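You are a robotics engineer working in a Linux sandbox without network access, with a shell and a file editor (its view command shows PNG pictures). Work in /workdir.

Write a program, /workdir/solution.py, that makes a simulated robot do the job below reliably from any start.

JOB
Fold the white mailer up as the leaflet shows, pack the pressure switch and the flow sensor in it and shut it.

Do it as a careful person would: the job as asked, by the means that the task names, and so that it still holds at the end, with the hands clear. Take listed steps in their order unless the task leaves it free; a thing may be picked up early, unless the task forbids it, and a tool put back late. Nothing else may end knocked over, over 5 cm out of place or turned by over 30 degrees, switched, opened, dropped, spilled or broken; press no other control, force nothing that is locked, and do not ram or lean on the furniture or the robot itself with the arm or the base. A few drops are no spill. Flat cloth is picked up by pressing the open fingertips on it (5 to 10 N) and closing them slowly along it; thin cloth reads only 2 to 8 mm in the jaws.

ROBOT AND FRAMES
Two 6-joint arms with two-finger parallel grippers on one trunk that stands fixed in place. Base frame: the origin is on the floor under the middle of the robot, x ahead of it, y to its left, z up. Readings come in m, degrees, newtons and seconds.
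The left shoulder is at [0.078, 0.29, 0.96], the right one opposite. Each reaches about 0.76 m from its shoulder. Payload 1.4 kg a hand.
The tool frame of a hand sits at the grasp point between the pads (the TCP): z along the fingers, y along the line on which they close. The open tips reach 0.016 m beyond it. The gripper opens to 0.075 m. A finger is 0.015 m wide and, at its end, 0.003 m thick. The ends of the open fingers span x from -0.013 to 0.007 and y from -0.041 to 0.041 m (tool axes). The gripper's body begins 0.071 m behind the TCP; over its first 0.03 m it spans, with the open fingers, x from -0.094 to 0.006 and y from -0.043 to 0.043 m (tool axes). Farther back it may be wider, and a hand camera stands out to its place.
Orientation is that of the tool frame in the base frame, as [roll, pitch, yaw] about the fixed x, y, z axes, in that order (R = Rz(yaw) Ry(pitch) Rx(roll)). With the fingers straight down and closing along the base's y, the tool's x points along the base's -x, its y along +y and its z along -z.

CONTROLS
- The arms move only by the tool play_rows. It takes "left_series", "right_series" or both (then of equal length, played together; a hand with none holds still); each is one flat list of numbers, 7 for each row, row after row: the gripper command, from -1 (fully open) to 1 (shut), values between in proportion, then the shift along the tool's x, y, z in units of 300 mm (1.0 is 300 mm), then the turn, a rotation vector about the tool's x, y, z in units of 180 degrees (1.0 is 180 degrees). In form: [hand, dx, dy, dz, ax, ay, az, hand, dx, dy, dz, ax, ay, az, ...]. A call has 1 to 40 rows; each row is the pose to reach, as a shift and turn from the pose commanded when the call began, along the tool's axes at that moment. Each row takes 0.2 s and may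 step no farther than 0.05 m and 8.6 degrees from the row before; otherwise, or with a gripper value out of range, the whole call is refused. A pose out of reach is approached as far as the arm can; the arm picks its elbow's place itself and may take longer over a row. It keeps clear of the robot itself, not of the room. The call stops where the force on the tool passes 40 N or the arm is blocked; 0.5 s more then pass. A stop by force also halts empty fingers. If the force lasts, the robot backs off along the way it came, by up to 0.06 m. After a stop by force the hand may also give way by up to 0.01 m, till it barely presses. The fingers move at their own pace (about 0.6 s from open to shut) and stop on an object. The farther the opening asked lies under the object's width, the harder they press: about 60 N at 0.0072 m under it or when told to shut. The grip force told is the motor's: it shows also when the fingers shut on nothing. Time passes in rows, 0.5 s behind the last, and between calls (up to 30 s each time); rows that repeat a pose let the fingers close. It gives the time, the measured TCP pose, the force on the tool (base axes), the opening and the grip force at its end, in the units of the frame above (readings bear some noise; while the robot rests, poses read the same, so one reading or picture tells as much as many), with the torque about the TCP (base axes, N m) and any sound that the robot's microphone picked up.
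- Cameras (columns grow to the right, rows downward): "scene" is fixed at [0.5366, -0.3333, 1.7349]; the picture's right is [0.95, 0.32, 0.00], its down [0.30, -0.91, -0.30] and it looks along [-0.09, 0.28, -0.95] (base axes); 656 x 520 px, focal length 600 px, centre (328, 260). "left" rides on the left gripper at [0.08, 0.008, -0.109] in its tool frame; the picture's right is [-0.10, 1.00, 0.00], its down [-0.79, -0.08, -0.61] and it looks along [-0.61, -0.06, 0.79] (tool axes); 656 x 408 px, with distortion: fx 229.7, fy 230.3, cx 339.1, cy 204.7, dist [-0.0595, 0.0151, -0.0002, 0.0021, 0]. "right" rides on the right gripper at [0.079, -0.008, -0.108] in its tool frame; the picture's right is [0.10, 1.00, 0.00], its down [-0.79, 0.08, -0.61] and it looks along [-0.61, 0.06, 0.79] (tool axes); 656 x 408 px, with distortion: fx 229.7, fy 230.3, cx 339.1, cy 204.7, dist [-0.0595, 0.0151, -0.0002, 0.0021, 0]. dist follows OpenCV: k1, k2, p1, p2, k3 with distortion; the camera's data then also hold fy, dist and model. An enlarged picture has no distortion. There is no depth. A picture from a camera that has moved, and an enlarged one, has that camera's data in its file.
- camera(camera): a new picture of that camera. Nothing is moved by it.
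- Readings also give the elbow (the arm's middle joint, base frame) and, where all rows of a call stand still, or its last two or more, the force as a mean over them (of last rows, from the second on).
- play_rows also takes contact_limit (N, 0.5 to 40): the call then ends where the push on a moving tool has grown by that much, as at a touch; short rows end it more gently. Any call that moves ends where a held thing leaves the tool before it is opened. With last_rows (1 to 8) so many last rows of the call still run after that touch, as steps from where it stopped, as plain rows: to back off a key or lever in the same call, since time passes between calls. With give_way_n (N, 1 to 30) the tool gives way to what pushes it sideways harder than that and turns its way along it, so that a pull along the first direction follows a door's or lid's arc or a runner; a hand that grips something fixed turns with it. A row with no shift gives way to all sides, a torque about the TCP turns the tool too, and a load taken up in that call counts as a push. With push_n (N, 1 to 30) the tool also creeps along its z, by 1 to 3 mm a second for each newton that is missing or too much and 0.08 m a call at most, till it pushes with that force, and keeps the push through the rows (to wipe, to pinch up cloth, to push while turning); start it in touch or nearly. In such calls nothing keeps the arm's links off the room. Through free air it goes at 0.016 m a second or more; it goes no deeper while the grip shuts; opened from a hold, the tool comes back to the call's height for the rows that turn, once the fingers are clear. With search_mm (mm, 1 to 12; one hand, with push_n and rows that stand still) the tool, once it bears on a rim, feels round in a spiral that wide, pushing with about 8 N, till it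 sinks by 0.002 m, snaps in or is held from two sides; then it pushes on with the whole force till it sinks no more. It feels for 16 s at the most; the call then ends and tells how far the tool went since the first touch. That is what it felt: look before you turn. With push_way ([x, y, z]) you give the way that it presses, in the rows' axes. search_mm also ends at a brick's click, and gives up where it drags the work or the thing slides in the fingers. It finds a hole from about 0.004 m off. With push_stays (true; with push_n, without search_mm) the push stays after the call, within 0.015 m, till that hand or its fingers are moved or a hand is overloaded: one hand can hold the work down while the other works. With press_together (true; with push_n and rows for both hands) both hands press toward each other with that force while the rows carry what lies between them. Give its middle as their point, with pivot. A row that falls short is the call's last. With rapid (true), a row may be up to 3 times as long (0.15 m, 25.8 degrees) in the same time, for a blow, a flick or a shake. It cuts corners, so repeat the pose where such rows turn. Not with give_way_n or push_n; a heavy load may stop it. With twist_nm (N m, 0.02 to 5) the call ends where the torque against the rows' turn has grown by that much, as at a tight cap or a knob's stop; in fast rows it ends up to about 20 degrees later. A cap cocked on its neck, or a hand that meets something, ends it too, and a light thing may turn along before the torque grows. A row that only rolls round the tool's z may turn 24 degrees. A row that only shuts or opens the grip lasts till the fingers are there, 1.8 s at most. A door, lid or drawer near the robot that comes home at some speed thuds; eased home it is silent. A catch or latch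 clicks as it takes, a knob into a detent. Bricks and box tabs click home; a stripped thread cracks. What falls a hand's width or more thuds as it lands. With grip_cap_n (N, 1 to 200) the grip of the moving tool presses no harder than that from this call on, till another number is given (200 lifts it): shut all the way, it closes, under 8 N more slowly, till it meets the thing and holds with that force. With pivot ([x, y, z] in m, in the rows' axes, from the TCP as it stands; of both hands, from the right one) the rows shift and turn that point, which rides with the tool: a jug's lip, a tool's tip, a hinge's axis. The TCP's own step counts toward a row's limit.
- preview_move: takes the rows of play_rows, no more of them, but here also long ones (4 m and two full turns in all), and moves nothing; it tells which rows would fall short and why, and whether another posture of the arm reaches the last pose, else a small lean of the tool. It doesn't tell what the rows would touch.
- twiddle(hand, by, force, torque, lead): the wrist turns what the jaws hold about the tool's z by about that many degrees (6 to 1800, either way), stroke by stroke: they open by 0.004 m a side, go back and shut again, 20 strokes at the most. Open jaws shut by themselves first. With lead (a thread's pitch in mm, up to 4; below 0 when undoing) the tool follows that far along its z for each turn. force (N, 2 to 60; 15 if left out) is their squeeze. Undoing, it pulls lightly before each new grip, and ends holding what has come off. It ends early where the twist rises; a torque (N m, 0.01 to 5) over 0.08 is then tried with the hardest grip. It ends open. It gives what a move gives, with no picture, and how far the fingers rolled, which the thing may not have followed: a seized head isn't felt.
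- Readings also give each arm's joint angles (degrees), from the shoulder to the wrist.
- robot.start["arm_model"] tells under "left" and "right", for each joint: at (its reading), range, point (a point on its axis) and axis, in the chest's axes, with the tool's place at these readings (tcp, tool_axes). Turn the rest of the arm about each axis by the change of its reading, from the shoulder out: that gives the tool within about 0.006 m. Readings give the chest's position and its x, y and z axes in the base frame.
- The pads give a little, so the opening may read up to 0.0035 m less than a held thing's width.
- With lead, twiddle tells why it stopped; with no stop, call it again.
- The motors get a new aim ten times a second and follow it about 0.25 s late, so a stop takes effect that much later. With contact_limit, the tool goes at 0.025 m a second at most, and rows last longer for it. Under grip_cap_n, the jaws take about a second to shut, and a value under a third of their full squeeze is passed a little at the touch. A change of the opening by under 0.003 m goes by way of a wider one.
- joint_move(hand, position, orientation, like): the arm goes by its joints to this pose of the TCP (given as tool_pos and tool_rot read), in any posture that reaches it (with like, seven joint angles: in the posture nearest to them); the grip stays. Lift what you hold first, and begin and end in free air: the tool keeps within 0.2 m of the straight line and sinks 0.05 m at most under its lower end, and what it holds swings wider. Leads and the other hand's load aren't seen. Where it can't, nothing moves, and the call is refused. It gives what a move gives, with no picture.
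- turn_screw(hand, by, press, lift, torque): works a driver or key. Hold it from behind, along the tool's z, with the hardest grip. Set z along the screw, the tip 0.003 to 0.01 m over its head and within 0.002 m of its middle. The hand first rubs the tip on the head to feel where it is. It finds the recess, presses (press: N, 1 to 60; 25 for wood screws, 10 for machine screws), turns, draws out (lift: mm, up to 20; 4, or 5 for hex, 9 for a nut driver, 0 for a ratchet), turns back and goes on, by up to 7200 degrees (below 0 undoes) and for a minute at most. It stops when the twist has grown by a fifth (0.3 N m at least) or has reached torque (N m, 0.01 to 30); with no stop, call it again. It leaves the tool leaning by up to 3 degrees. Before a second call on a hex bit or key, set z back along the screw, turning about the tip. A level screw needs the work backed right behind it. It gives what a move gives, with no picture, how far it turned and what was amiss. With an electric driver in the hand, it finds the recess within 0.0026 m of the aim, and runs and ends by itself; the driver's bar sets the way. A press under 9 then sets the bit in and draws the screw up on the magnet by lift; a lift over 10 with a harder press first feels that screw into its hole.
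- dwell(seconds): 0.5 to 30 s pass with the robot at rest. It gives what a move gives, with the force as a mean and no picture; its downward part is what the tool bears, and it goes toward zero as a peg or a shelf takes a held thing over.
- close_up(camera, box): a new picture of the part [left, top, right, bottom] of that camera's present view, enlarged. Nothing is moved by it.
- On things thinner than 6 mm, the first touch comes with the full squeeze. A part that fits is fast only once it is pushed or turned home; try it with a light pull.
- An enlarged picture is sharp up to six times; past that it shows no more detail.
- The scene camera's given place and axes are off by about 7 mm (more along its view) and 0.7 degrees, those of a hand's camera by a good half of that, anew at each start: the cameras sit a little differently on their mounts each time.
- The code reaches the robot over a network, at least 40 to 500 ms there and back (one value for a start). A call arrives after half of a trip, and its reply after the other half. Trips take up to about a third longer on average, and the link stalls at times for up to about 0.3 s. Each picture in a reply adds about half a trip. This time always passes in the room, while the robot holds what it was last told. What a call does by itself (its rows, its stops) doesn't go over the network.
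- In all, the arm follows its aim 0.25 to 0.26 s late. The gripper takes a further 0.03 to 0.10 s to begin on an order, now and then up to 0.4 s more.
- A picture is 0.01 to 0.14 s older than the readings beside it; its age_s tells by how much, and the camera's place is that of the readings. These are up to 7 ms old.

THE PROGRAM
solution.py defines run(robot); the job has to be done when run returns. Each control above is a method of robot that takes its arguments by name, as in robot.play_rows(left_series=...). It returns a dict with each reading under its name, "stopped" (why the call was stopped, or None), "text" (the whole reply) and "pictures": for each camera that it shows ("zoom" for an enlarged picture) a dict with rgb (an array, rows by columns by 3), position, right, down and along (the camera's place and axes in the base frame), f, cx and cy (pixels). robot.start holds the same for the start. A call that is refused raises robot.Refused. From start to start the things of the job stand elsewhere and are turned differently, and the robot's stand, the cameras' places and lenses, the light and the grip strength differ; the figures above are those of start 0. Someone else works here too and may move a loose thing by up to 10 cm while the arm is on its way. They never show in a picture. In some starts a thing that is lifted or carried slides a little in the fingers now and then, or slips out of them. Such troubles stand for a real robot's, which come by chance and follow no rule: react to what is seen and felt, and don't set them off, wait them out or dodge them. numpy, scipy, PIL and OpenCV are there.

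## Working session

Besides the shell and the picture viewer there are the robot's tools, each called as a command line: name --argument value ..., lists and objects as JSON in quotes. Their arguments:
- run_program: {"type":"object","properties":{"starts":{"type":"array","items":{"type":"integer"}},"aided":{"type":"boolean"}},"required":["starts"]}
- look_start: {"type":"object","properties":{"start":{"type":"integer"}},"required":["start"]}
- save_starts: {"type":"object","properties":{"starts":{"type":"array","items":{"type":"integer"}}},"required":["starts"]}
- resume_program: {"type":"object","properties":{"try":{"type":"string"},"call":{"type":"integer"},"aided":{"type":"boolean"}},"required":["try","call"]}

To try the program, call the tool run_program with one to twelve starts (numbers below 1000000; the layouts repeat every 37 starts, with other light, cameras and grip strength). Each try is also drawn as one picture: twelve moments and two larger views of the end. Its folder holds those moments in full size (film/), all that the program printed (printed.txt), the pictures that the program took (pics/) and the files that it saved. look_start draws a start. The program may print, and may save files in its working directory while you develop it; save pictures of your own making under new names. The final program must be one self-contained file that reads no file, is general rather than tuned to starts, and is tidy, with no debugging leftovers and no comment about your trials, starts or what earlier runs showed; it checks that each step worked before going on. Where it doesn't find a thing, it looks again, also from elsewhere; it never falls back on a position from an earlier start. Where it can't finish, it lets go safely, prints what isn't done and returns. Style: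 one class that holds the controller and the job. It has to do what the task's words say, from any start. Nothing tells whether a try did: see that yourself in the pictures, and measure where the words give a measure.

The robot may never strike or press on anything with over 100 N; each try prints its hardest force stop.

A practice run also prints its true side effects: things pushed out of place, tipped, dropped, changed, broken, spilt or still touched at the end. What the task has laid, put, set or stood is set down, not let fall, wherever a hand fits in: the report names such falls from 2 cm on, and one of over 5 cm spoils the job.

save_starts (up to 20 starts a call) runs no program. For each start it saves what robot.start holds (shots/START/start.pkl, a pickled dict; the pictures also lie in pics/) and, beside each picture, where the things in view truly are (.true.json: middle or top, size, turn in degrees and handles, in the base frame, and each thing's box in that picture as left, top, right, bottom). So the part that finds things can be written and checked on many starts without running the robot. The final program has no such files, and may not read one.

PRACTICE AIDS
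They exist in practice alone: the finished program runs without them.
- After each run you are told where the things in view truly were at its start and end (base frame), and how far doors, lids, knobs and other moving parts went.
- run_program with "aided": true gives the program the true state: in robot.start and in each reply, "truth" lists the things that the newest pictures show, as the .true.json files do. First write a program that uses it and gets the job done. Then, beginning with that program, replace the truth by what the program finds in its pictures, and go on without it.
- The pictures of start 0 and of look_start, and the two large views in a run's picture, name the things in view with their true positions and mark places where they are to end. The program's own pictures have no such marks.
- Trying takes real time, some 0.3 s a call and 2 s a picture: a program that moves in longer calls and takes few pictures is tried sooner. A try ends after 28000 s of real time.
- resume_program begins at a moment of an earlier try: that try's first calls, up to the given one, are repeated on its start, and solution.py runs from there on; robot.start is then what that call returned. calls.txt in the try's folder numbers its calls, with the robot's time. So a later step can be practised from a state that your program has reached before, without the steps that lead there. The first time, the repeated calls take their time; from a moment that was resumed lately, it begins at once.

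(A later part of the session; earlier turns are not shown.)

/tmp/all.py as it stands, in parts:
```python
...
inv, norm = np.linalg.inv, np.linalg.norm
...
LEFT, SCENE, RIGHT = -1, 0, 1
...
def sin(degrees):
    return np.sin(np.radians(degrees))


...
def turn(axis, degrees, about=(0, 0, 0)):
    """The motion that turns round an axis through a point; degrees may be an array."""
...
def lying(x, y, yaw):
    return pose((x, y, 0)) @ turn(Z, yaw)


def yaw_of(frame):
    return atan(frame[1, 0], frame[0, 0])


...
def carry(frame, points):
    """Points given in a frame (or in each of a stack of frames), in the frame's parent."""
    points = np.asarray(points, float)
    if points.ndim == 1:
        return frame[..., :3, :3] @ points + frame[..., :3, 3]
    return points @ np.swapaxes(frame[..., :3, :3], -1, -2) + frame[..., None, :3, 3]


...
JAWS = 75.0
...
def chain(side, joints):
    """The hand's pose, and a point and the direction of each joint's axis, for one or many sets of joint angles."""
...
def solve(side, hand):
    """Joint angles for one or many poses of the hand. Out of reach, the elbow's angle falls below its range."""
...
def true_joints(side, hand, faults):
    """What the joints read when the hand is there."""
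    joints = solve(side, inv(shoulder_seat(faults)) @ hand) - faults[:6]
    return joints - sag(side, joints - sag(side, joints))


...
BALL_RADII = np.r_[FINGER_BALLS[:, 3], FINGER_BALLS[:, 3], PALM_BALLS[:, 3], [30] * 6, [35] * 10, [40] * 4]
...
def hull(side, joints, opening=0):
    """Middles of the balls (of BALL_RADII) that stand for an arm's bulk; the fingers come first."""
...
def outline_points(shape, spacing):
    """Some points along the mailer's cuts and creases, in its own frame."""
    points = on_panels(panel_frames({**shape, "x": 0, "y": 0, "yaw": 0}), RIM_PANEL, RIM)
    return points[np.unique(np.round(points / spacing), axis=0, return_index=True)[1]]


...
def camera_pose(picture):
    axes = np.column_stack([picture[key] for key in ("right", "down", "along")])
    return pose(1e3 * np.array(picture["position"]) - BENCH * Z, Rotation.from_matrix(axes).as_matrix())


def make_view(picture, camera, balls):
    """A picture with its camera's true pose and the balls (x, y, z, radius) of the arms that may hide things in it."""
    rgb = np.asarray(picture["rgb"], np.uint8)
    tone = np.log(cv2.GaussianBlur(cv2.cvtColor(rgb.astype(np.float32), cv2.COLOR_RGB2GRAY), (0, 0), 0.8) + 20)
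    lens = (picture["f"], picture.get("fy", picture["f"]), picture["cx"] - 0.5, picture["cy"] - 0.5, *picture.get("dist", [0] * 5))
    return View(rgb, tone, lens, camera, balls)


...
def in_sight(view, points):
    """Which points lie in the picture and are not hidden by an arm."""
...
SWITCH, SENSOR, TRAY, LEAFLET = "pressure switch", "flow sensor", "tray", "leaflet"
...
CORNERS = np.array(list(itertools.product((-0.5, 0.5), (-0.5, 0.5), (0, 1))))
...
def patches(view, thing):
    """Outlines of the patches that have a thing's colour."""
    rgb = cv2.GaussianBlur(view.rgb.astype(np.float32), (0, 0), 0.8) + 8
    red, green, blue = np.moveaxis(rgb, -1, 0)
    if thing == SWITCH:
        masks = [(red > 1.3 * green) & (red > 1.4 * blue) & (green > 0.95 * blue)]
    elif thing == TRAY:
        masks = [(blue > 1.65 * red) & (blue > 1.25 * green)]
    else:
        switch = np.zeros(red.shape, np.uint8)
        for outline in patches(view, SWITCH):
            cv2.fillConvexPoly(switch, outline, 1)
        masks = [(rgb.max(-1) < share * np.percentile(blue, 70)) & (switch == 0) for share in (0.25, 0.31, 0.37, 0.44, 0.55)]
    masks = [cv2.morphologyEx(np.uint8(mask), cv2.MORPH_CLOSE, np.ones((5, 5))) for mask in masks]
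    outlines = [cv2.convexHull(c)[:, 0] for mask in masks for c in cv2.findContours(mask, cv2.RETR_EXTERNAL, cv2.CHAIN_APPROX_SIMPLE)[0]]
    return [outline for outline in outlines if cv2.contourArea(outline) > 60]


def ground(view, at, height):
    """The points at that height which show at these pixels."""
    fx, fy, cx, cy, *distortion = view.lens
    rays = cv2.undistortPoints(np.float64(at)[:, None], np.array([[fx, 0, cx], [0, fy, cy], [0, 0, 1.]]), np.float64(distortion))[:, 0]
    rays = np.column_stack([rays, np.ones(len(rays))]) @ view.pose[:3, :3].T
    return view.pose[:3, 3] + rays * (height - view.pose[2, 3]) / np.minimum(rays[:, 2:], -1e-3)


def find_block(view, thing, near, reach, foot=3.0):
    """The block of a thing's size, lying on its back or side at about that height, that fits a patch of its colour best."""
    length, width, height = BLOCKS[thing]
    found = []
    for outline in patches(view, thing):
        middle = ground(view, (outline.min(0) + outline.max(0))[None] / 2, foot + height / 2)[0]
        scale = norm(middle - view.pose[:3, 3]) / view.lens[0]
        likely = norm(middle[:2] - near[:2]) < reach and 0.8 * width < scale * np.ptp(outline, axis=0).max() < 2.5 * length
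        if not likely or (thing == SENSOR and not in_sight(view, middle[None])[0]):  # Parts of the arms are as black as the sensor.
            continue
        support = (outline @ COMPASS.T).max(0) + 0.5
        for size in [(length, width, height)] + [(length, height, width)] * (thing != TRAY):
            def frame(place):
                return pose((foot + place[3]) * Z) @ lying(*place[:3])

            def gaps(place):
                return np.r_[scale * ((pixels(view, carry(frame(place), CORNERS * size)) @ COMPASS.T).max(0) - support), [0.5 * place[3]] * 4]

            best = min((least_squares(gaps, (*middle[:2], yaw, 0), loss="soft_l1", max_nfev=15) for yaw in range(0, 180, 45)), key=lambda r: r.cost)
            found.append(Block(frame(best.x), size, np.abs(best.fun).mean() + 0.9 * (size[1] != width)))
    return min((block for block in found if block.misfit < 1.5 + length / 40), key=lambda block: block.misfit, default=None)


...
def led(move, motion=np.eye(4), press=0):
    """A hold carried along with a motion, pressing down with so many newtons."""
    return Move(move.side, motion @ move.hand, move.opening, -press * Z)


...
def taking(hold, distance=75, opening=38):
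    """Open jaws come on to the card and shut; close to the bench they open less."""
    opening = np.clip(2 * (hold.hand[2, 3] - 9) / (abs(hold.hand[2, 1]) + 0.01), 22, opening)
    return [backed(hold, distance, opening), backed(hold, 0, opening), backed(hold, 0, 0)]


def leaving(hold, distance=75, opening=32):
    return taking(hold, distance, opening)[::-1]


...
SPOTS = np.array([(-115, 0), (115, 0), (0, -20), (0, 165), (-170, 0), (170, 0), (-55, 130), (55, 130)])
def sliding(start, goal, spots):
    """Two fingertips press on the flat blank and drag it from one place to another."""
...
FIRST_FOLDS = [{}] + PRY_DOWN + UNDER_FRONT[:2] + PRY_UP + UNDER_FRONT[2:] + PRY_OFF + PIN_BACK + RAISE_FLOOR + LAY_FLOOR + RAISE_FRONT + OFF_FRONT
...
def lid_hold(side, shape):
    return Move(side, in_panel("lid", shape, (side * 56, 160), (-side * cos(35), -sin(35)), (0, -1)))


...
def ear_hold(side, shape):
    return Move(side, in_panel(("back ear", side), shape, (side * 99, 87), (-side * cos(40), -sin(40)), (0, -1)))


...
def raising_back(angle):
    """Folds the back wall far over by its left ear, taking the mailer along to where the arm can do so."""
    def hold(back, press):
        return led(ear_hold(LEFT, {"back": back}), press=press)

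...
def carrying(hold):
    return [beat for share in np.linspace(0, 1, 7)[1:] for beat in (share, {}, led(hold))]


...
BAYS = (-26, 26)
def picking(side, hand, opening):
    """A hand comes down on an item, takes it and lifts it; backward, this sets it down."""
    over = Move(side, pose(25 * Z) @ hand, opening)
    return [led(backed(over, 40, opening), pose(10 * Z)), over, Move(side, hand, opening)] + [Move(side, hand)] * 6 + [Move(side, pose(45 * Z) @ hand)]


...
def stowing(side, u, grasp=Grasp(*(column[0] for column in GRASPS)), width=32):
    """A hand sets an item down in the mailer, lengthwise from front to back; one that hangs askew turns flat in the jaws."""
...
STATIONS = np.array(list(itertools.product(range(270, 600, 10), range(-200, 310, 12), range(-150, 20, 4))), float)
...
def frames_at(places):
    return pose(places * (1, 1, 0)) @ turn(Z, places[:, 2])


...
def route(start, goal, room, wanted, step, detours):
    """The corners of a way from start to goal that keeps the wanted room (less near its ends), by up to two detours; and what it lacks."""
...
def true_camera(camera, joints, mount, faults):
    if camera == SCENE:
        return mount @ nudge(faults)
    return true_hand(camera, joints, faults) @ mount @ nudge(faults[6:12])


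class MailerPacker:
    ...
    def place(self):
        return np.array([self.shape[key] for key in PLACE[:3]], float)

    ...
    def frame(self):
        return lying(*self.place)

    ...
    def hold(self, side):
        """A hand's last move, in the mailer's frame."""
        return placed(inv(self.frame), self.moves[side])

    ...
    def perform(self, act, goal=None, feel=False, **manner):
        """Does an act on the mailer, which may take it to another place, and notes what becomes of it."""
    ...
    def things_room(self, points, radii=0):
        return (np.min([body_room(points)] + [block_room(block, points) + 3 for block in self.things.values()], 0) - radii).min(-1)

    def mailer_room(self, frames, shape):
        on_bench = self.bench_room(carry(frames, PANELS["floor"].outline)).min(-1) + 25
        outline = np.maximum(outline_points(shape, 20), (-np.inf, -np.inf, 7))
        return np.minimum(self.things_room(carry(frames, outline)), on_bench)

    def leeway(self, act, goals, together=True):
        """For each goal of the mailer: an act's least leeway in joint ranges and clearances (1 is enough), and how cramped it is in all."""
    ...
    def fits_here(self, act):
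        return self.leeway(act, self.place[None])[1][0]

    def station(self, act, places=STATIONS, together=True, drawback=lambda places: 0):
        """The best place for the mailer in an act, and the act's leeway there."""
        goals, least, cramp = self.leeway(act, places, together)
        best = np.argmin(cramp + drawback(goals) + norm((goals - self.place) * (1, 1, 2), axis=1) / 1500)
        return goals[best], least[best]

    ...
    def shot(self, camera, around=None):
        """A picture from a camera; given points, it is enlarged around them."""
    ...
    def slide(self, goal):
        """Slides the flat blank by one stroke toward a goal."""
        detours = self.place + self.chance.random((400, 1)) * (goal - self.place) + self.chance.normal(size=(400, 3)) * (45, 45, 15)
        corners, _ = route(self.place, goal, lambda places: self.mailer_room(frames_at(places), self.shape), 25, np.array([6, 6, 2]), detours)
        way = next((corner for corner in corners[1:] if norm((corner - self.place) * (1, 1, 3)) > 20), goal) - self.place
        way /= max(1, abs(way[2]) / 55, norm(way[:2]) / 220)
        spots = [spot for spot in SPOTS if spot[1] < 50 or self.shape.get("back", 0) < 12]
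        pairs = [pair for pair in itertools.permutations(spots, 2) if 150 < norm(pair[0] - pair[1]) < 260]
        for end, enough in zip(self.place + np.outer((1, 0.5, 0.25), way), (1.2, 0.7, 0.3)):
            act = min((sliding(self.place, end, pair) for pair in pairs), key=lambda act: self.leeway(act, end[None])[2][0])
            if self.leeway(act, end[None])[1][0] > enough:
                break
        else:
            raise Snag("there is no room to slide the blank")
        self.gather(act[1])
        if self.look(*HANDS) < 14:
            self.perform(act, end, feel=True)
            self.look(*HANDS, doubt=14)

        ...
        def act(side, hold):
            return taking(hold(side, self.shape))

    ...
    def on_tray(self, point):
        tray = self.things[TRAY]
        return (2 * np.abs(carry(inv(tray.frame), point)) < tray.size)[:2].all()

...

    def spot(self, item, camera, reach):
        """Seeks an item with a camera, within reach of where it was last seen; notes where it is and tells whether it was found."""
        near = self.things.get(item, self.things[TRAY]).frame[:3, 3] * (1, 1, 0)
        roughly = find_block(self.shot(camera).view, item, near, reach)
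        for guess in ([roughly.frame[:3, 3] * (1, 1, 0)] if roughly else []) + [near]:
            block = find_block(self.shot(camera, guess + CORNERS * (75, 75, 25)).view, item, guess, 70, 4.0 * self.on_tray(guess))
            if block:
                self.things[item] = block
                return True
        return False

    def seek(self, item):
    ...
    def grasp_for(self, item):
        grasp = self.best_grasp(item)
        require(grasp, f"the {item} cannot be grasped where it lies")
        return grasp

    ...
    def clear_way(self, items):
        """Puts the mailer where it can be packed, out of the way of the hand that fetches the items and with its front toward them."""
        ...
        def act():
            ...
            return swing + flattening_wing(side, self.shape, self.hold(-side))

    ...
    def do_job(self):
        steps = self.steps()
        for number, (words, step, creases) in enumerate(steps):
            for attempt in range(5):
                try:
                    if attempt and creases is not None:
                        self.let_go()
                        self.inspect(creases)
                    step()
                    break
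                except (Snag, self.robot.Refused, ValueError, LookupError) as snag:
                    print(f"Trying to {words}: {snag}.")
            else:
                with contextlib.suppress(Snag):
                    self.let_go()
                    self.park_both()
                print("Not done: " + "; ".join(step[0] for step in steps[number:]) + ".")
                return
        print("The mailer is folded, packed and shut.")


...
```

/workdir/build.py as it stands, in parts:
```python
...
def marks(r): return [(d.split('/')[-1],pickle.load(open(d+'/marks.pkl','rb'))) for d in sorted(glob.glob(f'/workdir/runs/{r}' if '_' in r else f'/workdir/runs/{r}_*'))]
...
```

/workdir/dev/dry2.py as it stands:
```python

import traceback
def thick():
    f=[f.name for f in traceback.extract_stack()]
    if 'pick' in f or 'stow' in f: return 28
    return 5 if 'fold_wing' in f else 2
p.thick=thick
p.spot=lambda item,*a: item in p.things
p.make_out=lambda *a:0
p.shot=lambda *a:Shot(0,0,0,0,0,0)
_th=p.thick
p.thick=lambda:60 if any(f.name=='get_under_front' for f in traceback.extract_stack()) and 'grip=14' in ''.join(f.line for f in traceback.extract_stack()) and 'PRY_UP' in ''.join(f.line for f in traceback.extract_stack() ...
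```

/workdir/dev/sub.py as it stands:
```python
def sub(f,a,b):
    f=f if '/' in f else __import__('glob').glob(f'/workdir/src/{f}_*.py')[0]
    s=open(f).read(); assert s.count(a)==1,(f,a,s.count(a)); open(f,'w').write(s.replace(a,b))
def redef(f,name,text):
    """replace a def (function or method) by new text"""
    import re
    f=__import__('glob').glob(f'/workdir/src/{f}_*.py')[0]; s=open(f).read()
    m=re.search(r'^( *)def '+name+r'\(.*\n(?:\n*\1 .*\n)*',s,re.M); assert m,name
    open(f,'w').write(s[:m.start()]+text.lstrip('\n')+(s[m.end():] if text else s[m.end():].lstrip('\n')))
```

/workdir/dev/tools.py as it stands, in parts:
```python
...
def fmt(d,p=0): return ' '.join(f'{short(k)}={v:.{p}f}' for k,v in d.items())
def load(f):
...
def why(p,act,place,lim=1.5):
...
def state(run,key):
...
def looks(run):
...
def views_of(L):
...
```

```bash
cd /workdir; grep -n "MOVED" -B3 runs/130_start97/out.txt | cut -c1-140 | head -20; cat > dev/t1.py <<'E'
exec(open('/workdir/dev/tools.py').read())
p=state('130_start97','c225')
b=p.things[SENSOR]; mv=picking(1,b.frame@p.grasp_for(SENSOR).hand,JAWS)[0]; q=true_joints(1,mv.hand,p.faults[1]); rh=chain(1,q)[0]
for f in('314_right','315_zoom'):
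    P=load(f'runs/130_start97/pics/{f}.png'); eye=true_camera(1,q,inv(rh)@camera_pose(P),p.faults[1])
    balls=np.c_[hull(1,solve(1,mv.hand),75),BALL_RADII]; v=make_view(P,eye,balls[norm(balls[:,:3]-eye[:3,3],axis=1)>50])
    print(f,eye[:3,3]); real=patches
    for o in real(v,SENSOR):
        if cv2.contourArea(o)>3e4: continue
        globals()['patches']=lambda *a:[o]
        r=find_block(v,SENSOR,b.frame[:3,3],130); globals()['patches']=real
        m=ground(v,(o.min(0)+o.max(0))[None]/2,13)[0]
        if norm(m[:2]-b.frame[:2,3])<140: print(o.min(0),o.max(0),m,in_sight(v,m[None]),r and (r.frame[:3,3],round(yaw_of(r.frame)),r.size,r.misfit))
E
python3 dev/t1.py
```

```text
20-80 approach: box(1, 2, 0, 0) LOOK 0.90/706
21-81 take: L(-99 80 22)-2-1-1 o2.1 F1
22-   station 530,232,-10 0.3 from 395,174,-39
23:   MOVED 82 pres [ 77. -20.   0.]
24:   MOVED 82 flow [ 37. -20.   0.]
--
113-   station 430,136,-38 4.2 from 472,128,-90
114-197 carry_to: R(83 1 37)+1-0+1 o8.7 F4 box(2, 2, -1, 0) back=86
115-198 leave: R(83 -61 80)-0-2-2 o31.7 F3
116:   MOVED 200 pres [-54.  36.   0.]
117:   MOVED 200 flow [-75.  54.   0.]
314_right [461.9  -8.3 100.6]
[322  91] [359 115] [615.1 -28.6  13. ] [ True] None
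[322  90] [360 117] [615.7 -28.3  13. ] [ True] None
[245  65] [319  74] [578.9 -59.4  13. ] [ True] None
[321  90] [360 120] [617.8 -28.9  13. ] [ True] None
[242  64] [446  87] [584.8 -23.8  13. ] [ True] None
[402 112] [440 124] [634.6  32.2  13. ] [ True] None
[321  89] [362 125] [620.6 -28.4  13. ] [ True] None
[244  84] [253  97] [599.1 -90.4  13. ] [ True] None
[240  62] [517  96] [588.   -3.6  13. ] [ True] None
[393 111] [441 147] [654.5  33.7  13. ] [ True] (array([690. ,  39.2,  -8.5]), -15, (48, 27, 19.5), np.float64(1.6399516056008516))
[238  60] [519 137] [608.7  -2.2  13. ] [ True] None
315_zoom [461.8  -8.3 100.6]
[254  93] [357 113] [629.2  27.6  13. ] [ True] None
[0 0] [ 43 116] [616.7 -18.2  13. ] [ True] None
[370 113] [415 120] [633.2  42.4  13. ] [ True] None
[250  90] [362 113] [628.7  27.5  13. ] [ True] None
[0 0] [ 43 128] [618.4 -18.2  13. ] [ True] None
[367 112] [418 123] [633.5  42.5  13. ] [ True] None
[244  87] [366 120] [629.4  27.5  13. ] [ True] None
[0 0] [ 44 204] [630.4 -18.5  13. ] [ True] None
[192  86] [419 216] [646.3  31.5  13. ] [ True] None
[0 0] [ 50 209] [631.3 -18.   13. ] [ True] None
[388 141] [642 308] [676.9  79.8  13. ] [ True] None
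[188  83] [420 264] [655.5  33.4  13. ] [ True] (array([681.8,  35.8,  -4.9]), 170, (48, 27, 19.5), np.float64(1.9638197438293894))
[584   0] [655   7] [601.4  61.6  13. ] [False] None
[0 0] [107 212] [631.6 -13.2  13. ] [ True] None
```

```bash
cd /workdir; sed -n 22,32p runs/130_start97/out.txt | cut -c1-150; ls runs/130_start97/pics | grep png | sed -n 24,34p; cat > dev/t1.py <<'E'
exec(open('/workdir/dev/tools.py').read())
Ls=[L for L in looks('130_start97') if 79<=L['n']<=90]
ims=[]
for L in Ls[:2]:
    v=views_of(L)[-1]; cv2.imwrite(f'v/t{len(ims)}.png',v.rgb[:,:,::-1]); ims.append(f'v/t{len(ims)}.png'); print(L['n'],fmt(L['after']))
p=state('130_start97','c81'); act=raising_back(p.shape['back']); goal=np.array([530,232,-10.])
for s in np.linspace(0,1,19): print(round(s,2),(p.things_room(carry(lying(*(p.place+s*(goal-p.place))),np.maximum(outline_points(p.shape,20),(-np.inf,-np.inf,7))))).round(),end='; ')
full=act + leaving(act[-2]) + taking(lid_hold(LEFT, act[-1]))
why(p,full,goal)
G,m,c=p.leeway(full,STATIONS); print(m.max(),G[m.argmax()])
E
python3 dev/t1.py; python3 mont.py 2 1 v/t0.png v/t1.png
```

```text
   station 530,232,-10 0.3 from 395,174,-39
   MOVED 82 pres [ 77. -20.   0.]
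   MOVED 82 flow [ 37. -20.   0.]
82 fold_back: L(-99 59 36)-3+1-2 o2.1 F3 box(0, 0, -2, 0) back=78
83 leave: L(-156 69 83)+1+1-1 o32.0 F2 box(0, -2, -1, 0) back=65 beL=3
85 fold_back: box(1, -2, -1, 0) LOOK 0.85/629
== 4 fold the right ears in t=180 cpu=45
88 approach: box(0, -2, -1, 0) LOOK 0.86/647
89 take: L(-56 96 100)-2-2-0 o2.1 F2 front?
   station 330,220,-58 1.9 from 530,232,-10
90 carry_to: L(-56 96 100)+0+2+1 o2.1 F2 box(4, 4, 0, 1)
057_zoom.png
058_scene.png
059_zoom.png
064_left.png
065_zoom.png
090_right.png
091_zoom.png
094_left.png
095_right.png
096_zoom.png
100_left.png
80 x=395 y=174 yaw=-39 z=0 back=35 tip=0 front=67 lid=-1
85 x=529 y=233 yaw=-10 z=0 back=66 tip=0 front=66 lid=0
0.0 24.0; 0.06 19.0; 0.11 14.0; 0.17 13.0; 0.22 6.0; 0.28 4.0; 0.33 3.0; 0.39 8.0; 0.44 12.0; 0.5 16.0; 0.56 21.0; 0.61 26.0; 0.67 25.0; 0.72 19.0; 0.78 13.0; 0.83 6.0; 0.89 -126.0; 0.94 -129.0; 1.0 -134.0; [530. 232. -10.] {'card': (0.3, 4), 'Lj3+': (1.4, 28)}
0.7580531537448808 [510. 244. -10.]
```

View /workdir/v/a.png

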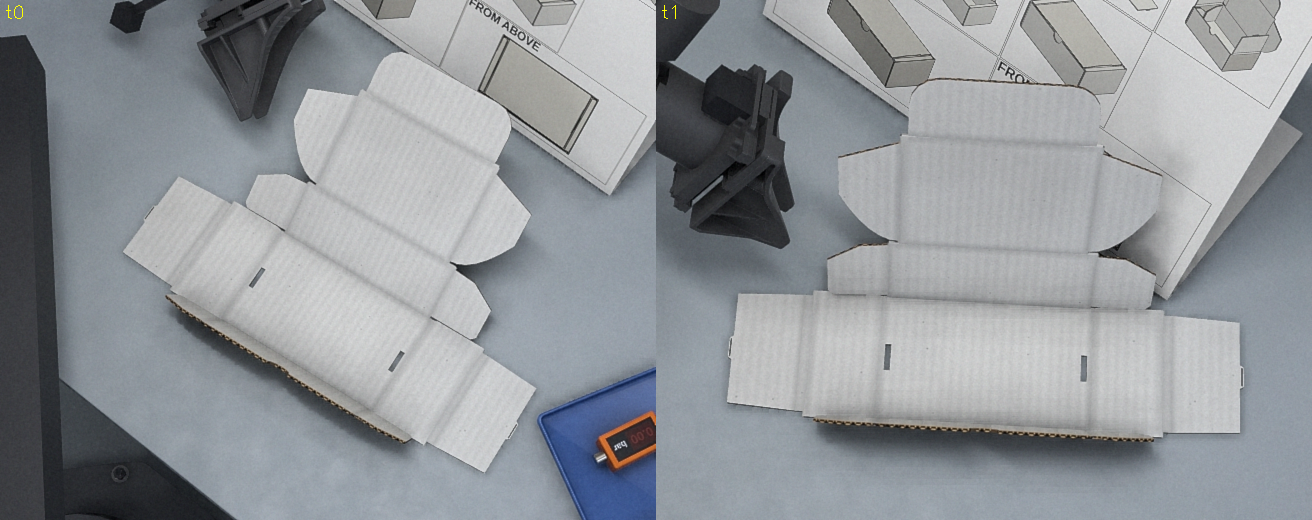

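```bash
cd /workdir; for f in runs/1[0-3][0-9]_*/out.txt; do awk -v f=$(basename $(dirname $f)) '/^== 10/{exit} /^== /{st=$2} /station/{s=$0} /MOVED/{print f,"step",st,$0,s}' $f; done | cut -c1-150; echo; grep -h "station" runs/125_*/out.txt runs/130_*/out.txt | awk '{print $3}' | sort -n | head -60 | tr '\n' ' '; cat dev/dry.py; grep -n "def outline_points" -A8 src/a_geo.py
```

```text
111_start17 step 2    MOVED 142 flow [5. 9. 2.]    station 370,112,-10 -0.2 from 367,116,-11
111_start17 step 2    MOVED 144 flow [ 7. 21.  4.]    station 370,112,-10 -0.2 from 367,116,-11
111_start17 step 2    MOVED 150 flow [ 1.  0. -6.]    station 370,112,-10 -0.2 from 367,116,-11
111_start21 step 3    MOVED 110 pres [  6. -10.   0.]    station 570,196,-26 1.2 from 340,248,-26
111_start21 step 3    MOVED 110 flow [ 5. -4.  0.]    station 570,196,-26 1.2 from 340,248,-26
111_start4 step 4    MOVED 181 pres [-5. -5.  0.]    station 310,244,-50 1.2 from 554,147,-17
111_start4 step 4    MOVED 181 flow [-11.  -1.   0.]    station 310,244,-50 1.2 from 554,147,-17
112_start10 step     MOVED 61 pres [7. 8. 0.] 
112_start10 step     MOVED 89 pres [ 9. 11.  4.] 
112_start12 step     MOVED 75 flow [-16. -51.   0.] 
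112_start16 step     MOVED 75 flow [-59.  -7.   0.] 
112_start20 step     MOVED 141 pres [-55.  23.   0.] 
112_start21 step     MOVED 61 pres [12.  3.  0.] 
112_start21 step     MOVED 89 pres [-4. -8.  1.] 
112_start36 step     MOVED 77 pres [-58. -31.   0.] 
113_start10 step     MOVED 86 pres [11.  9.  3.] 
113_start20 step     MOVED 138 pres [-57.  24.   0.] 
113_start21 step     MOVED 87 pres [1. 4. 3.] 
116_start20 step     MOVED 42 pres [-58.  24.   0.] 
117_start20 step     MOVED 42 pres [-58.  24.   0.] 
122_start58 step 3    MOVED 110 pres [ 4. -4.  0.]    station 550,196,-14 2.8 from 402,189,-26
122_start62 step 2    MOVED 352 flow [0. 7. 0.]    station 380,112,2 -0.3 from 385,113,4
122_start62 step 2    MOVED 354 flow [ 0. 23.  0.]    station 380,112,2 -0.3 from 385,113,4
122_start62 step 2    MOVED 474 pres [-3. 24.  0.]    station 380,112,2 -0.3 from 385,114,4
122_start62 step 2    MOVED 474 flow [-3. 27.  0.]    station 380,112,2 -0.3 from 385,114,4
122_start62 step 4    MOVED 511 flow [-4. -6.  0.]    station 310,220,-50 1.5 from 524,122,-26
123_start38 step     MOVED 441 pres [-2. 30.  0.] 
123_start38 step     MOVED 441 flow [ 1. 28.  0.] 
124_start38 step     MOVED 449 flow [ 32. -38.   2.]    station 440,-32,-98 1.7 from 414,2,-82
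124_start38 step     MOVED 456 flow [10.  1. -2.]    station 440,-32,-98 1.7 from 414,2,-82
125_start41 step 4    MOVED 119 pres [-10. -14.   0.]    station 330,256,-54 0.7 from 576,167,-31
125_start41 step 4    MOVED 119 flow [-17.  -8.   0.]    station 330,256,-54 0.7 from 576,167,-31
125_start56 step 3    MOVED 166 pres [ 22. -15.   0.]    station 530,136,-14 0.8 from 341,229,-35
125_start56 step 3    MOVED 166 flow [  9. -20.   0.]    station 530,136,-14 0.8 from 341,229,-35
125_start69 step 3    MOVED 152 pres [ 18. -20.   0.]    station 410,4,-86 0.7 from 337,247,-31
125_start69 step 3    MOVED 152 flow [ 10. -31.   0.]    station 410,4,-86 0.7 from 337,247,-31
130_start97 step 3    MOVED 82 pres [ 77. -20.   0.]    station 530,232,-10 0.3 from 395,174,-39
130_start97 step 3    MOVED 82 flow [ 37. -20.   0.]    station 530,232,-10 0.3 from 395,174,-39

-11.2 -11.2 -11.2 -11.2 -11.2 -11.2 -10.4 -10.4 -0.6 -0.5 -0.4 -0.0 -0.0 -0.0 0.3 0.4 0.4 0.4 0.4 0.4 0.4 0.4 0.4 0.4 0.5 0.5 0.5 0.5 0.5 0.5 0.5 0.5 0.6 0.6 0.6 0.6 0.6 0.6 0.6 0.6 0.6 0.6 0.6 0.6 0.6 0.6 0.6 0.7 0.7 0.7 0.7 0.8 0.8 0.8 0.8 0.9 0.9 0.9 0.9 0.9 """dry.py LAST starts... : kinematics only"""
exec(open('/workdir/dev/tools.py').read())
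import traceback
def dry(s,last,verbose=False):
    W=world(s); log=[]
    class Fake:
        class Refused(Exception): pass
        start=pickle.load(open(f'/workdir/shots/{s}/start.pkl','rb')); t=0; n=0
        def __init__(f): f.r={k:v for k,v in f.start.items() if k!='pictures'}; f.r.update(stopped=None,text='')
        def play_rows(f,**k):
            for side,h in HANDS.items():
                if h+'_series' in k:
                    R=np.reshape(k[h+'_series'],(-1,7)); assert len(R)<=40; r=R[-1]; T=read_pose(f.r,side)@pose(-TIP*Z)@nudge(np.r_[r[1:4]*300,r[4:]*180])
                    f.r.update({h+'_tool_pos':(T[:3,3]+BENCH*Z)/1e3,h+'_tool_rot':Rotation.from_matrix(T[:3,:3]).as_euler('xyz',degrees=True),h+'_opening':max((1-r[0])/2*.075,p.thick()/1e3)})
            f.r.update({h+'_ft_force':[0,0,15] for h in HANDS.values()}); f.t+=len(R)*.2+.8; f.n+=1; return dict(f.r,heard='click')
        def joint_move(f,**k): return dict(f.r)
        def dwell(f,seconds): f.t+=seconds; return dict(f.r)
    p=MailerPacker(Fake()); p.looks=0; p.W=W; p.log=log; p.thick=lambda:2
    def survey():
        p.shape,p.things,p.bench=W.shape,W.things,W.bench
        for side in HANDS: p.park(side)
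    def look(*a,**k): p.looks+=len(a)+1; return 0
    p.survey=survey; p.look=look; real=p.station; go=p.go; where=lambda:'/'.join([f.name for f in traceback.extract_stack() if hasattr(MailerPacker,f.name)][:-1])
    def station(*a,**k):
        r=real(*a,**k); t='%.1f@%.0f,%.0f,%.0f'%(r[1],*r[0]); t in log or log.append(t); return r
    def spygo(*a,**k):
        go(*a,**k); d=arms_room(p.balls(-1),p.balls(1))
        if d<3: log.append(f'ARMS{d:.0f}:'+where())
    p.station=station; p.go=spygo; sl=p.slide; p.slide=lambda g:(log.append('s'),sl(g))
    def spyroute(*a):
        r=ROUTE(*a)
        if r[1]>6: log.append('lack%.0f:'%r[1]+where())
        return r
    globals()['route']=spyroute
    if os.path.exists('/workdir/dev/dry2.py'): exec(open('/workdir/dev/dry2.py').read(),{**globals(),'p':p,'s':s})
    t=time.process_time()
    try:
        for i,(w,st,_) in enumerate(p.steps()[:last+1]): st(); log.append(f'|{i}')
    except Snag as e: log.append(f'SNAG {e} {[f.name for f in traceback.extract_tb(e.__traceback__)][1:-1]}')
    print(s,*log[1:],f't={p.robot.t:.0f} n={p.robot.n} pics={p.looks} cpu={time.process_time()-t:.0f}',flush=True)
    return p
ROUTE=route
def job(s): dry(s,int(sys.argv[1]))
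if __name__=='__main__' and len(sys.argv)>1:
    from multiprocessing import Pool
    Pool(2).map(job,[int(a) for a in sys.argv[2:]] or range(37),1)
333:def outline_points(shape, spacing):
334-    """Some points along the mailer's cuts and creases, in its own frame."""
335-    points = on_panels(panel_frames({**shape, "x": 0, "y": 0, "yaw": 0}), RIM_PANEL, RIM)
336-    return points[np.unique(np.round(points / spacing), axis=0, return_index=True)[1]]
```

```bash
cd /workdir; cat > dev/t1.py <<'E'
exec(open('/workdir/dev/tools.py').read())
p=state('130_start101','c286'); h=p.hold(-1); print(h.hand)
act=[{}]+[b for u in BAYS for b in stowing(1,u)]
for name,a in dict(c=carrying(h),t=taking(h),a=act).items():
    G,m,c=p.leeway(a,STATIONS[::3],False); print(name,m.max(),G[m.argmax()])
G,m,c=p.leeway(carrying(h)+taking(h)+act,STATIONS[::3],False); print(m.max(),G[m.argmax()])
def cf(act,**t):
    print(len(t['places'])); G,m,c=p.leeway(carrying(h)+taking(h)+act,t['places'],False); print(m.max(),G[m.argmax()]); print(p.station(carrying(h)+taking(h)+act,**t)); raise SystemExit
p.carry_for=cf
try: p.clear_way([SWITCH])
except SystemExit: pass
M=pickle.load(open('runs/130_start93/marks.pkl','rb')); print(list(M))
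E
python3 dev/t1.py; grep -n "SHY_RADII\|BALL_RADII =" -B1 -A1 src/a_geo.py; grep -n "def hull" -B14 -A14 src/a_geo.py
```

```text
[[ -1.    0.    0.  -45. ]
 [  0.    1.    0.  -52.2]
 [  0.    0.   -1.   31.5]
 [  0.    0.    0.    1. ]]
c 4.456959060290537 [360. 304. -42.]
t 6.90073861776769 [430. 268. -82.]
a 5.5984025533865776 [330. 184. -26.]
3.3205378784346684 [350. 172. -54.]
3966
-11.244198993890762 [ 320. -116.  -42.]
(array([ 320., -116.,  -42.]), np.float64(-11.244198993890762))
[0, 'c12', 'c14', 'c16', 'c18', 'c20', 'c22', 'c24', 'c26', 'c29', 'c31', 'c33', 'c35', 'c37', 'c39', 'c41', 'c43', 'c45', 1, 'c47', 'c52', 'c81', 'c86', 'c110', 'c117', 'c124']
205-FINGERS = 2 * len(FINGER_BALLS)
206:BALL_RADII = np.r_[FINGER_BALLS[:, 3], FINGER_BALLS[:, 3], PALM_BALLS[:, 3], [30] * 6, [35] * 10, [40] * 4]
207:SHY_RADII = np.r_[BALL_RADII[:-20], [40] * 20]  # The robot keeps its wrists farther from each other than from the room.
208-
196-def beads(a, b, radius, count):
197-    return np.column_stack([np.linspace(a, b, count), np.full(count, radius)])
198-
199-
200-FINGER_BALLS = np.vstack([[(0, 0, -5, 7), (-4, 0, -16, 10), (-6, 0, -29, 12), (-8, 3, -45, 15), (-10, 9, -62, 17), (-10, 13, -78, 17)],
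201-                          beads((-20, 0, -36), (-84, 4, -74), 12, 5), beads((-32, 6, -66), (-58, 6, -78), 16, 2)])
202-PALM_BALLS = np.vstack([beads((x, -33, -95), (x, 33, -95), 12, 5) for x in (-86, -65, -44, -24, -4)]
203-                       + [beads((-44, 0, -126), (-44, 0, -186), 30, 4), beads((-20, 0, -142), (70, 0, -142), 8, 7),
204-                          [(86, 0, -138, 20)]])
205-FINGERS = 2 * len(FINGER_BALLS)
206-BALL_RADII = np.r_[FINGER_BALLS[:, 3], FINGER_BALLS[:, 3], PALM_BALLS[:, 3], [30] * 6, [35] * 10, [40] * 4]
207-SHY_RADII = np.r_[BALL_RADII[:-20], [40] * 20]  # The robot keeps its wrists farther from each other than from the room.
208-
209-
210:def hull(side, joints, opening=0):
211-    """Middles of the balls (of BALL_RADII) that stand for an arm's bulk; the fingers come first."""
212-    hand, points, axes = chain(side, joints)
213-    shoulder, elbow, wrist, swivel = (points[..., i, :] for i in (1, 2, 3, 4))
214-    motor, across = -side * axes[..., 4, :], axes[..., 3, :]
215-    rods = ((swivel + 30 * motor, swivel + 75 * motor, 3), (swivel + 50 * motor, wrist, 3),
216-            (wrist - 15 * across, wrist + 15 * across, 2), (wrist, elbow, 8), ((shoulder + elbow) / 2, elbow, 4))
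217-    finger = FINGER_BALLS[:, :3] + np.asarray(opening)[..., None, None] / 2 * Y
218-    return np.concatenate([carry(hand, part) for part in (finger, finger * (1, -1, 1), PALM_BALLS[:, :3])]
219-                          + [np.linspace(a, b, n, axis=-2) for a, b, n in rods], -2)
220-
221-
222-def joint_room(joints):
223-    """Degrees left to the nearest end of each joint's range. The elbow is kept well bent: each mm of reach to spare counts as a degree."""
224-    room = np.minimum(joints - JOINT_RANGE[:, 0], JOINT_RANGE[:, 1] - joints) - (0, 0, 10, 0, 10, 0)
```

```bash
cd /workdir; grep -n "def floor_frame" -A6 src/a_geo.py; grep -n "^PLACE" src/*.py; grep -h "meet the other" -A0 runs/130_start93/*.txt | head -3; cat > dev/t1.py <<'E'
exec(open('/workdir/dev/tools.py').read())
for key in('c47','c110'):
    p=state('130_start93',key); print(p.place,{k:(v.frame[:3,3],round(yaw_of(v.frame))) for k,v in p.things.items()})
    G,m,c=p.leeway(FIRST_FOLDS,STATIONS); o=np.argsort(c)[:200:20]; print([(tuple(G[i].astype(int).tolist()),round(m[i],1),round(c[i],1)) for i in o])
    goal=np.array([360,-32,-34.])
    detours = p.place + p.chance.random((400, 1)) * (goal - p.place) + p.chance.normal(size=(400, 3)) * (45, 45, 15)
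    corners, lack = route(p.place, goal, lambda places: p.mailer_room(frames_at(places), p.shape), 25, np.array([6, 6, 2]), detours); print(corners,lack)
    way=corners[1]-p.place; way /= max(1, abs(way[2]) / 55, norm(way[:2]) / 220)
    pairs = [pair for pair in itertools.permutations(SPOTS, 2) if 150 < norm(pair[0] - pair[1]) < 400]
    for end in p.place+np.outer((1,.25),way):
        R=sorted([(p.leeway(sliding(p.place,end,pr),end[None])[1][0],i) for i,pr in enumerate(pairs)],reverse=True)[:5]
        for l,i in R: print(round(l,1),*pairs[i],end=' '); why(p,sliding(p.place,end,pairs[i]),end)
E
python3 dev/t1.py
```

```text
276:def floor_frame(shape):
277-    x, y, yaw, z, tip, roll = (shape.get(key, 0) for key in PLACE)
278-    return pose(z * Z) @ lying(x, y, yaw) @ turn(X, tip, PANELS["back"].hinge) @ turn(Y, roll)
279-
280-
281-def panel_frames(shape):
282-    frames = {"floor": floor_frame(shape)}
src/a_geo.py:265:PLACE = ("x", "y", "yaw", "z", "tip", "roll")
   ! 65 right hand o row 9 (row 9: the arm would meet the other arm; short by 0.0
--
   ! 99 right hand o row 9 (row 9: the arm would meet the other arm; short by 0.0
[370.9  11.   23.1] {'leaflet': (array([613.5, 418.7,  80.8]), -44), 'pressure switch': (array([605.4, -15.9,   2.7]), 30), 'flow sensor': (array([637.3, -99.5,   2.8]), -160), 'tray': (array([615.7, -57.3,  13.9]), 116)}
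[((360, -32, -34), np.float64(0.5), np.float64(1.6)), ((370, -32, -30), np.float64(0.3), np.float64(4.7)), ((370, -32, -26), np.float64(0.2), np.float64(6.3)), ((350, -20, -26), np.float64(-0.5), np.float64(8.2)), ((360, -56, -38), np.float64(-0.9), np.float64(10.3)), ((340, 76, -30), np.float64(-0.9), np.float64(14.6)), ((350, 40, -26), np.float64(-0.9), np.float64(18.3)), ((400, 16, -54), np.float64(-1.4), np.float64(25.9)), ((350, 100, -14), np.float64(-1.2), np.float64(31.0)), ((400, 52, 10), np.float64(-1.4), np.float64(36.9))]
[array([370.9,  11. ,  23.1]), array([317.4,  16.4,  14.9]), array([291.6,   3.4, -13.5]), array([360., -32., -34.])] 6.696806012185508
0.7 [  0 165] [170   0] [317.4  16.4  14.9] {'arms': (0.7, 9)}
0.1 [170   0] [  0 165] [317.4  16.4  14.9] {'arms': (0.1, 33)}
-0.1 [170   0] [-55 130] [317.4  16.4  14.9] {'Rtrunk': (-0.1, 25), 'arms': (1.1, 33)}
-0.5 [ 55 130] [-115    0] [317.4  16.4  14.9] {'Rtrunk': (-0.5, 25)}
-0.5 [170   0] [-115    0] [317.4  16.4  14.9] {'Rtrunk': (-0.5, 25)}
1.4 [ 55 130] [-115    0] [357.5  12.4  21. ] {'Rtrunk': (1.4, 25)}
1.4 [170   0] [-115    0] [357.5  12.4  21. ] {'Rtrunk': (1.4, 25)}
1.4 [115   0] [-115    0] [357.5  12.4  21. ] {'Rtrunk': (1.4, 25)}
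1.2 [170   0] [-55 130] [357.5  12.4  21. ] {'arms': (1.2, 33)}
0.7 [  0 165] [170   0] [357.5  12.4  21. ] {'arms': (0.7, 11)}
[347.9  17.4  18.3] {'leaflet': (array([613.5, 418.7,  80.8]), -44), 'pressure switch': (array([605.4, -15.9,   2.7]), 30), 'flow sensor': (array([637.3, -99.5,   2.8]), -160), 'tray': (array([615.7, -57.3,  13.9]), 116)}
[((360, -32, -34), np.float64(0.5), np.float64(1.6)), ((370, -32, -30), np.float64(0.3), np.float64(4.7)), ((370, -32, -26), np.float64(0.2), np.float64(6.3)), ((350, -20, -26), np.float64(-0.5), np.float64(8.2)), ((360, -56, -38), np.float64(-0.9), np.float64(10.3)), ((340, 76, -30), np.float64(-0.9), np.float64(14.6)), ((350, 40, -26), np.float64(-0.9), np.float64(18.3)), ((400, 16, -54), np.float64(-1.4), np.float64(25.9)), ((350, 100, -14), np.float64(-1.2), np.float64(31.0)), ((400, 52, 10), np.float64(-1.4), np.float64(36.9))]
[array([347.9,  17.4,  18.3]), array([303.3,  24.4,  11.9]), array([293.3, -18. ,  -9. ]), array([360., -32., -34.])] 3.0518089740263576
1.2 [  0 165] [170   0] [303.3  24.4  11.9] {'arms': (1.2, 1)}
0.6 [-55 130] [170   0] [303.3  24.4  11.9] {'arms': (0.6, 9), 'Ltrunk': (1.0, 25)}
0.0 [170   0] [  0 165] [303.3  24.4  11.9] {'arms': (0.0, 33)}
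0.0 [-55 130] [115   0] [303.3  24.4  11.9] {'arms': (0.0, 1), 'Ltrunk': (1.0, 25)}
-0.7 [170   0] [-55 130] [303.3  24.4  11.9] {'Rtrunk': (-0.7, 31), 'arms': (0.4, 33)}
1.2 [  0 165] [170   0] [336.8  19.1  16.7] {'arms': (1.2, 1)}
1.1 [170   0] [-55 130] [336.8  19.1  16.7] {'Rtrunk': (1.1, 31), 'arms': (1.3, 33)}
0.6 [-55 130] [170   0] [336.8  19.1  16.7] {'arms': (0.6, 9)}
0.1 [170   0] [  0 165] [336.8  19.1  16.7] {'arms': (0.1, 33)}
0.1 [ 55 130] [-115    0] [336.8  19.1  16.7] {'Rtrunk': (0.1, 29)}
```

```bash
cd /workdir; cp -r src /tmp/src130; cat > dev/e1.py <<'E'
exec(open('dev/sub.py').read())
sub('c','''    if thing == SWITCH:
        masks''','''    switch = np.zeros(red.shape, np.uint8)
    if thing == SWITCH:
        masks''')
sub('c','''        switch = np.zeros(red.shape, np.uint8)
        for outline''','''        for outline''')
sub('c','''if cv2.contourArea(outline) > 60]''','''if cv2.contourArea(outline) > 60 and not switch.T[tuple((outline.min(0) + outline.max(0)) // 2)]]''')
sub('c','''    found = []
    for outline in patches(view, thing):''','''    found, heaviness = [], 4 if thing == TRAY else 0.5
    for outline in patches(view, thing):''')
sub('c','[0.5 * place[3]] * 4','[heaviness * place[3]] * 4')
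redef('g','spot','''    def spot(self, item, camera, reach):
        """Seeks an item with a camera, within reach of where it was last seen; notes where it is and tells whether it was found."""
        guesses = [self.things.get(item, self.things[TRAY]).frame[:3, 3] * (1, 1, 0)]
        roughly = find_block(self.shot(camera).view, item, guesses[0], reach)
        if roughly:
            guesses = [roughly.frame[:3, 3] * (1, 1, 0)] + guesses * int(norm((roughly.frame[:3, 3] - guesses[0])[:2]) > 20)
        blocks = [find_block(self.shot(camera, guess + CORNERS * (75, 75, 25)).view, item, guess, 70, 4.0 * self.on_tray(guess)) for guess in guesses]
        if any(blocks):
            self.things[item] = min(filter(None, blocks), key=lambda block: block.misfit)
        return any(blocks)
''')
sub('g','''        pairs = [pair for pair in itertools.permutations(spots, 2) if 150 < norm(pair[0] - pair[1]) < 260]
        for end, enough in zip(self.place + np.outer((1, 0.5, 0.25), way), (1.2, 0.7, 0.3)):
            act = min((sliding(self.place, end, pair) for pair in pairs), key=lambda act: self.leeway(act, end[None])[2][0])
            if self.leeway(act, end[None])[1][0] > enough:
                break
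''','''        spots.sort(key=lambda spot: -self.frame[1, :2] @ spot)
        pairs = [pair for pair in itertools.combinations(spots, 2) if 150 < norm(pair[0] - pair[1]) < 265]
        for end, enough in zip(self.place + np.outer((1, 0.5, 0.25), way), (1.2, 0.7, 0.3)):
            acts = [sliding(self.place, end, pair) for pair in pairs]
            least, cramp = np.hstack([self.leeway(act, end[None])[1:] for act in acts])
            if least.max() > enough:
                act = acts[np.argmin(np.where(least > enough, cramp, np.inf))]
                break
''')
sub('g','for attempt in range(5):','for attempt in range(7):')
E
python3 dev/e1.py; cat > dev/t2.py <<'E'
exec(open('/workdir/dev/tools.py').read())
def rolled(hold,a):
    return [{"roll": a*hold.side, "z": 83*sin(a)}, led(hold, turn(Y, a * hold.side, (83 * hold.side, 0, 0)))]
def carr(hold,a):
    return rolled(hold,a)+[b for s in np.linspace(0,1,7)[1:] for b in [s]+rolled(hold,a)]+rolled(hold,0)
def H(back,press): return led(ear_hold(LEFT, {"back": back}), press=press)
def B(angle,top,roll):
    rest=0.56*top
    act=[b for a in np.linspace(angle,top,4)[1:] for b in({'back':a},H(a,2))]+[{'back':rest}]+carr(H(rest,0),roll)
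    return act+[H(a,3) for a in(75,95,115,130,144,144,125,105,78)]+[{'back':70}]
def job(r):
    p=state(r,3); o=[r[4:],'z%.0f'%p.things[TRAY].frame[2,3]]; p.things[TRAY].frame[2,3]=0
    o.append('top '+' '.join('%.1f'%p.fits_here([H(a,0)]) for a in(80,90,100,110,120)))
    for act in(raising_back(p.shape['back']),B(p.shape['back'],100,0),B(p.shape['back'],100,8)):
        g,l=p.station(act + leaving(act[-2]) + taking(lid_hold(LEFT, act[-1])),STATIONS[::3]); o.append('%.1f@%.0f,%.0f,%.0f'%(l,*g))
    print(*o,'from',p.place,flush=True)
from multiprocessing import Pool
R=[d.split('/')[-1] for d in sorted(glob.glob('runs/125_*')+glob.glob('runs/130_*')+glob.glob('runs/122_*')) if 3 in pickle.load(open(d+'/marks.pkl','rb'))]
Pool(2).map(job,R,1)
E
time python3 dev/t2.py
```

```text
start38 z5 top -2.0 -2.5 -3.0 -3.6 -4.0 1.7@450,-20,-78 1.5@460,-20,-70 1.5@460,-20,-70 from [356.5   8.1 -32.2]
start20 z5 top 1.2 1.1 1.2 1.5 1.9 2.7@540,100,-22 2.9@560,112,-22 2.0@550,100,-26 from [459.6  89.  -22.1]
start47 z5 top -0.5 -0.9 -1.4 -1.9 -2.3 1.0@460,4,-78 0.6@490,136,-26 1.2@480,-8,-70 from [386.2  40.  -27.6]
start58 z3 top -6.7 -6.8 -6.9 -7.0 -7.1 -1.7@590,184,-34 -2.2@590,160,-26 -1.1@440,28,-78 from [374.9 134.4  -5.6]
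start51 z4 top 1.4 1.2 1.2 1.4 1.1 2.3@460,-80,-74 2.1@470,-92,-62 2.6@470,-80,-66 from [393.    1.4 -37.2]
start62 z8 top -7.5 -7.4 -7.3 -7.2 -7.0 -2.6@590,40,-58 -3.2@590,40,-46 -4.2@580,-176,-18 from [379.3 113.6   7.5]
start73 z5 top -1.1 -1.6 -2.0 -2.5 -2.9 1.8@540,148,-26 1.0@510,124,-30 1.0@460,-32,-78 from [381.2  59.8 -27.1]
start68 z0 top 1.3 0.7 0.2 -0.1 -0.1 3.2@520,40,-30 2.8@510,52,-30 2.8@510,52,-30 from [404.3  57.2 -39.8]
start39 z10 top -4.8 -4.9 -5.0 -5.0 -5.1 -0.4@590,160,-38 -0.9@590,136,-30 -1.4@430,16,-82 from [396.2  98.7  -3.6]
start37 z8 top -1.1 -1.7 -2.2 -2.7 -3.2 0.5@450,-8,-82 0.2@450,-20,-78 0.7@460,-32,-78 from [364.8  47.4 -32.2]
start40 z3 top -3.4 -3.6 -3.7 -3.8 -3.9 0.6@590,52,-38 0.5@590,52,-38 -1.0@430,-128,-82 from [404.2  10.5  -7.7]
start41 z7 top -3.3 -3.8 -4.2 -4.7 -5.1 -0.1@580,172,-2 -0.6@590,136,-6 1.6@580,148,-30 from [359.9 155.6 -26.9]
start53 z12 top -4.2 -4.3 -4.5 -4.6 -4.7 0.4@580,196,-46 -0.7@570,160,-30 -1.0@430,16,-82 from [396.9 134.8  -7.4]
start49 z-0 top 3.2 1.8 0.6 -0.4 -1.2 1.6@510,28,-70 1.4@510,16,-66 1.9@550,208,-14 from [419.4 147.6 -42.7]
start55 z10 top -6.0 -6.1 -6.2 -6.3 -6.4 -1.4@540,148,-50 -1.6@590,100,-30 -4.1@500,-128,-74 from [381.8  58.7  -5.4]
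start56 z6 top -7.6 -7.5 -7.3 -7.2 -7.1 -2.3@590,136,-42 -3.8@590,100,-30 -4.0@590,-152,-18 from [378.8  96.    8.4]
start59 z-1 top -5.6 -5.8 -6.0 -6.1 -6.3 0.1@590,40,-46 -0.7@590,40,-34 -0.5@410,-68,-82 from [377.3  75.  -10.6]
start65 z-0 top -7.1 -7.2 -7.2 -7.3 -7.3 -2.0@590,100,-42 -2.6@590,64,-30 -3.4@270,100,-106 from [374.7  95.2  -2.6]
start61 z0 top 4.2 3.7 3.4 3.2 3.2 2.8@480,-80,-58 3.3@480,-68,-62 3.2@490,-56,-58 from [414.4 -42.6 -46.9]
start69 z2 top -6.9 -6.9 -6.8 -6.8 -6.8 -2.3@330,64,-94 -3.8@390,52,-90 -2.2@350,40,-94 from [381.2 140.7   1. ]
start101 z4 top -2.6 -3.0 -3.3 -3.7 -4.1 2.3@590,160,-26 1.8@590,148,-22 1.7@580,160,-22 from [379.8 228.3 -22.6]
start100 z15 top 2.0 1.9 1.9 2.2 2.2 2.7@480,-80,-70 1.9@470,-56,-74 2.7@480,-68,-62 from [399.5 -21.1 -39. ]
start80 z1 top -3.5 -3.6 -3.7 -3.9 -4.0 0.3@590,76,-46 0.2@580,40,-42 -1.3@590,-56,-14 from [404.    2.5  -7.6]
start79 z4 top 3.7 2.9 2.2 1.8 1.6 1.6@460,-8,-74 1.6@460,-8,-74 2.4@520,88,-22 from [430.9  34.7 -44.1]
start81 z10 top -6.8 -6.7 -6.6 -6.6 -6.5 -4.5@590,-176,-22 -2.9@590,88,-26 -2.7@530,-8,6 from [385.   31.1   4.7]
start83 z1 top -3.3 -3.7 -4.1 -4.4 -4.7 2.2@590,124,-38 1.6@590,112,-34 1.1@580,112,-42 from [378.  155.4 -20.3]
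start82 z10 top -0.4 -0.5 -0.8 -1.2 -1.7 2.1@550,196,-22 1.7@530,184,-22 1.3@570,148,-26 from [389.5  68.3 -28.8]
start85 z1 top -5.6 -5.8 -5.9 -6.1 -6.3 -0.0@590,88,-50 -0.8@590,52,-38 -1.3@390,-20,-90 from [378.5 104.7 -10. ]
start87 z2 top 0.4 -0.2 -0.5 -0.6 -0.4 2.3@540,196,-18 2.3@540,196,-18 2.2@540,172,-22 from [407.4 107.1 -30.5]
start89 z8 top 0.2 0.2 -0.3 -0.8 -1.3 2.2@540,88,-30 1.8@550,88,-34 1.2@580,52,-34 from [388.6  12.  -30.5]
start97 z5 top 1.7 0.3 -1.0 -2.0 -2.7 0.3@520,232,-10 0.3@520,232,-10 2.1@550,208,-14 from [398.2 174.4 -38.7]
real	0m32.971s
user	0m59.405s
sys	0m4.144s
```

```bash
cd /workdir; cat > x.py <<'E'
start=p.place; goal=np.array([530,232,-10.]); a0=p.shape['back']
for s in np.linspace(0,1,7)[1:]:
    b=a0+s*(100-a0)
    p.perform([1.0,{'back':b},led(ear_hold(LEFT,{'back':b}),press=2)],start+s*(goal-start))
    p.shot(SCENE); p.perform([p.hold(LEFT)])
E
python3 build.py x.py 130_start97:81
```

```text
(no output)
```

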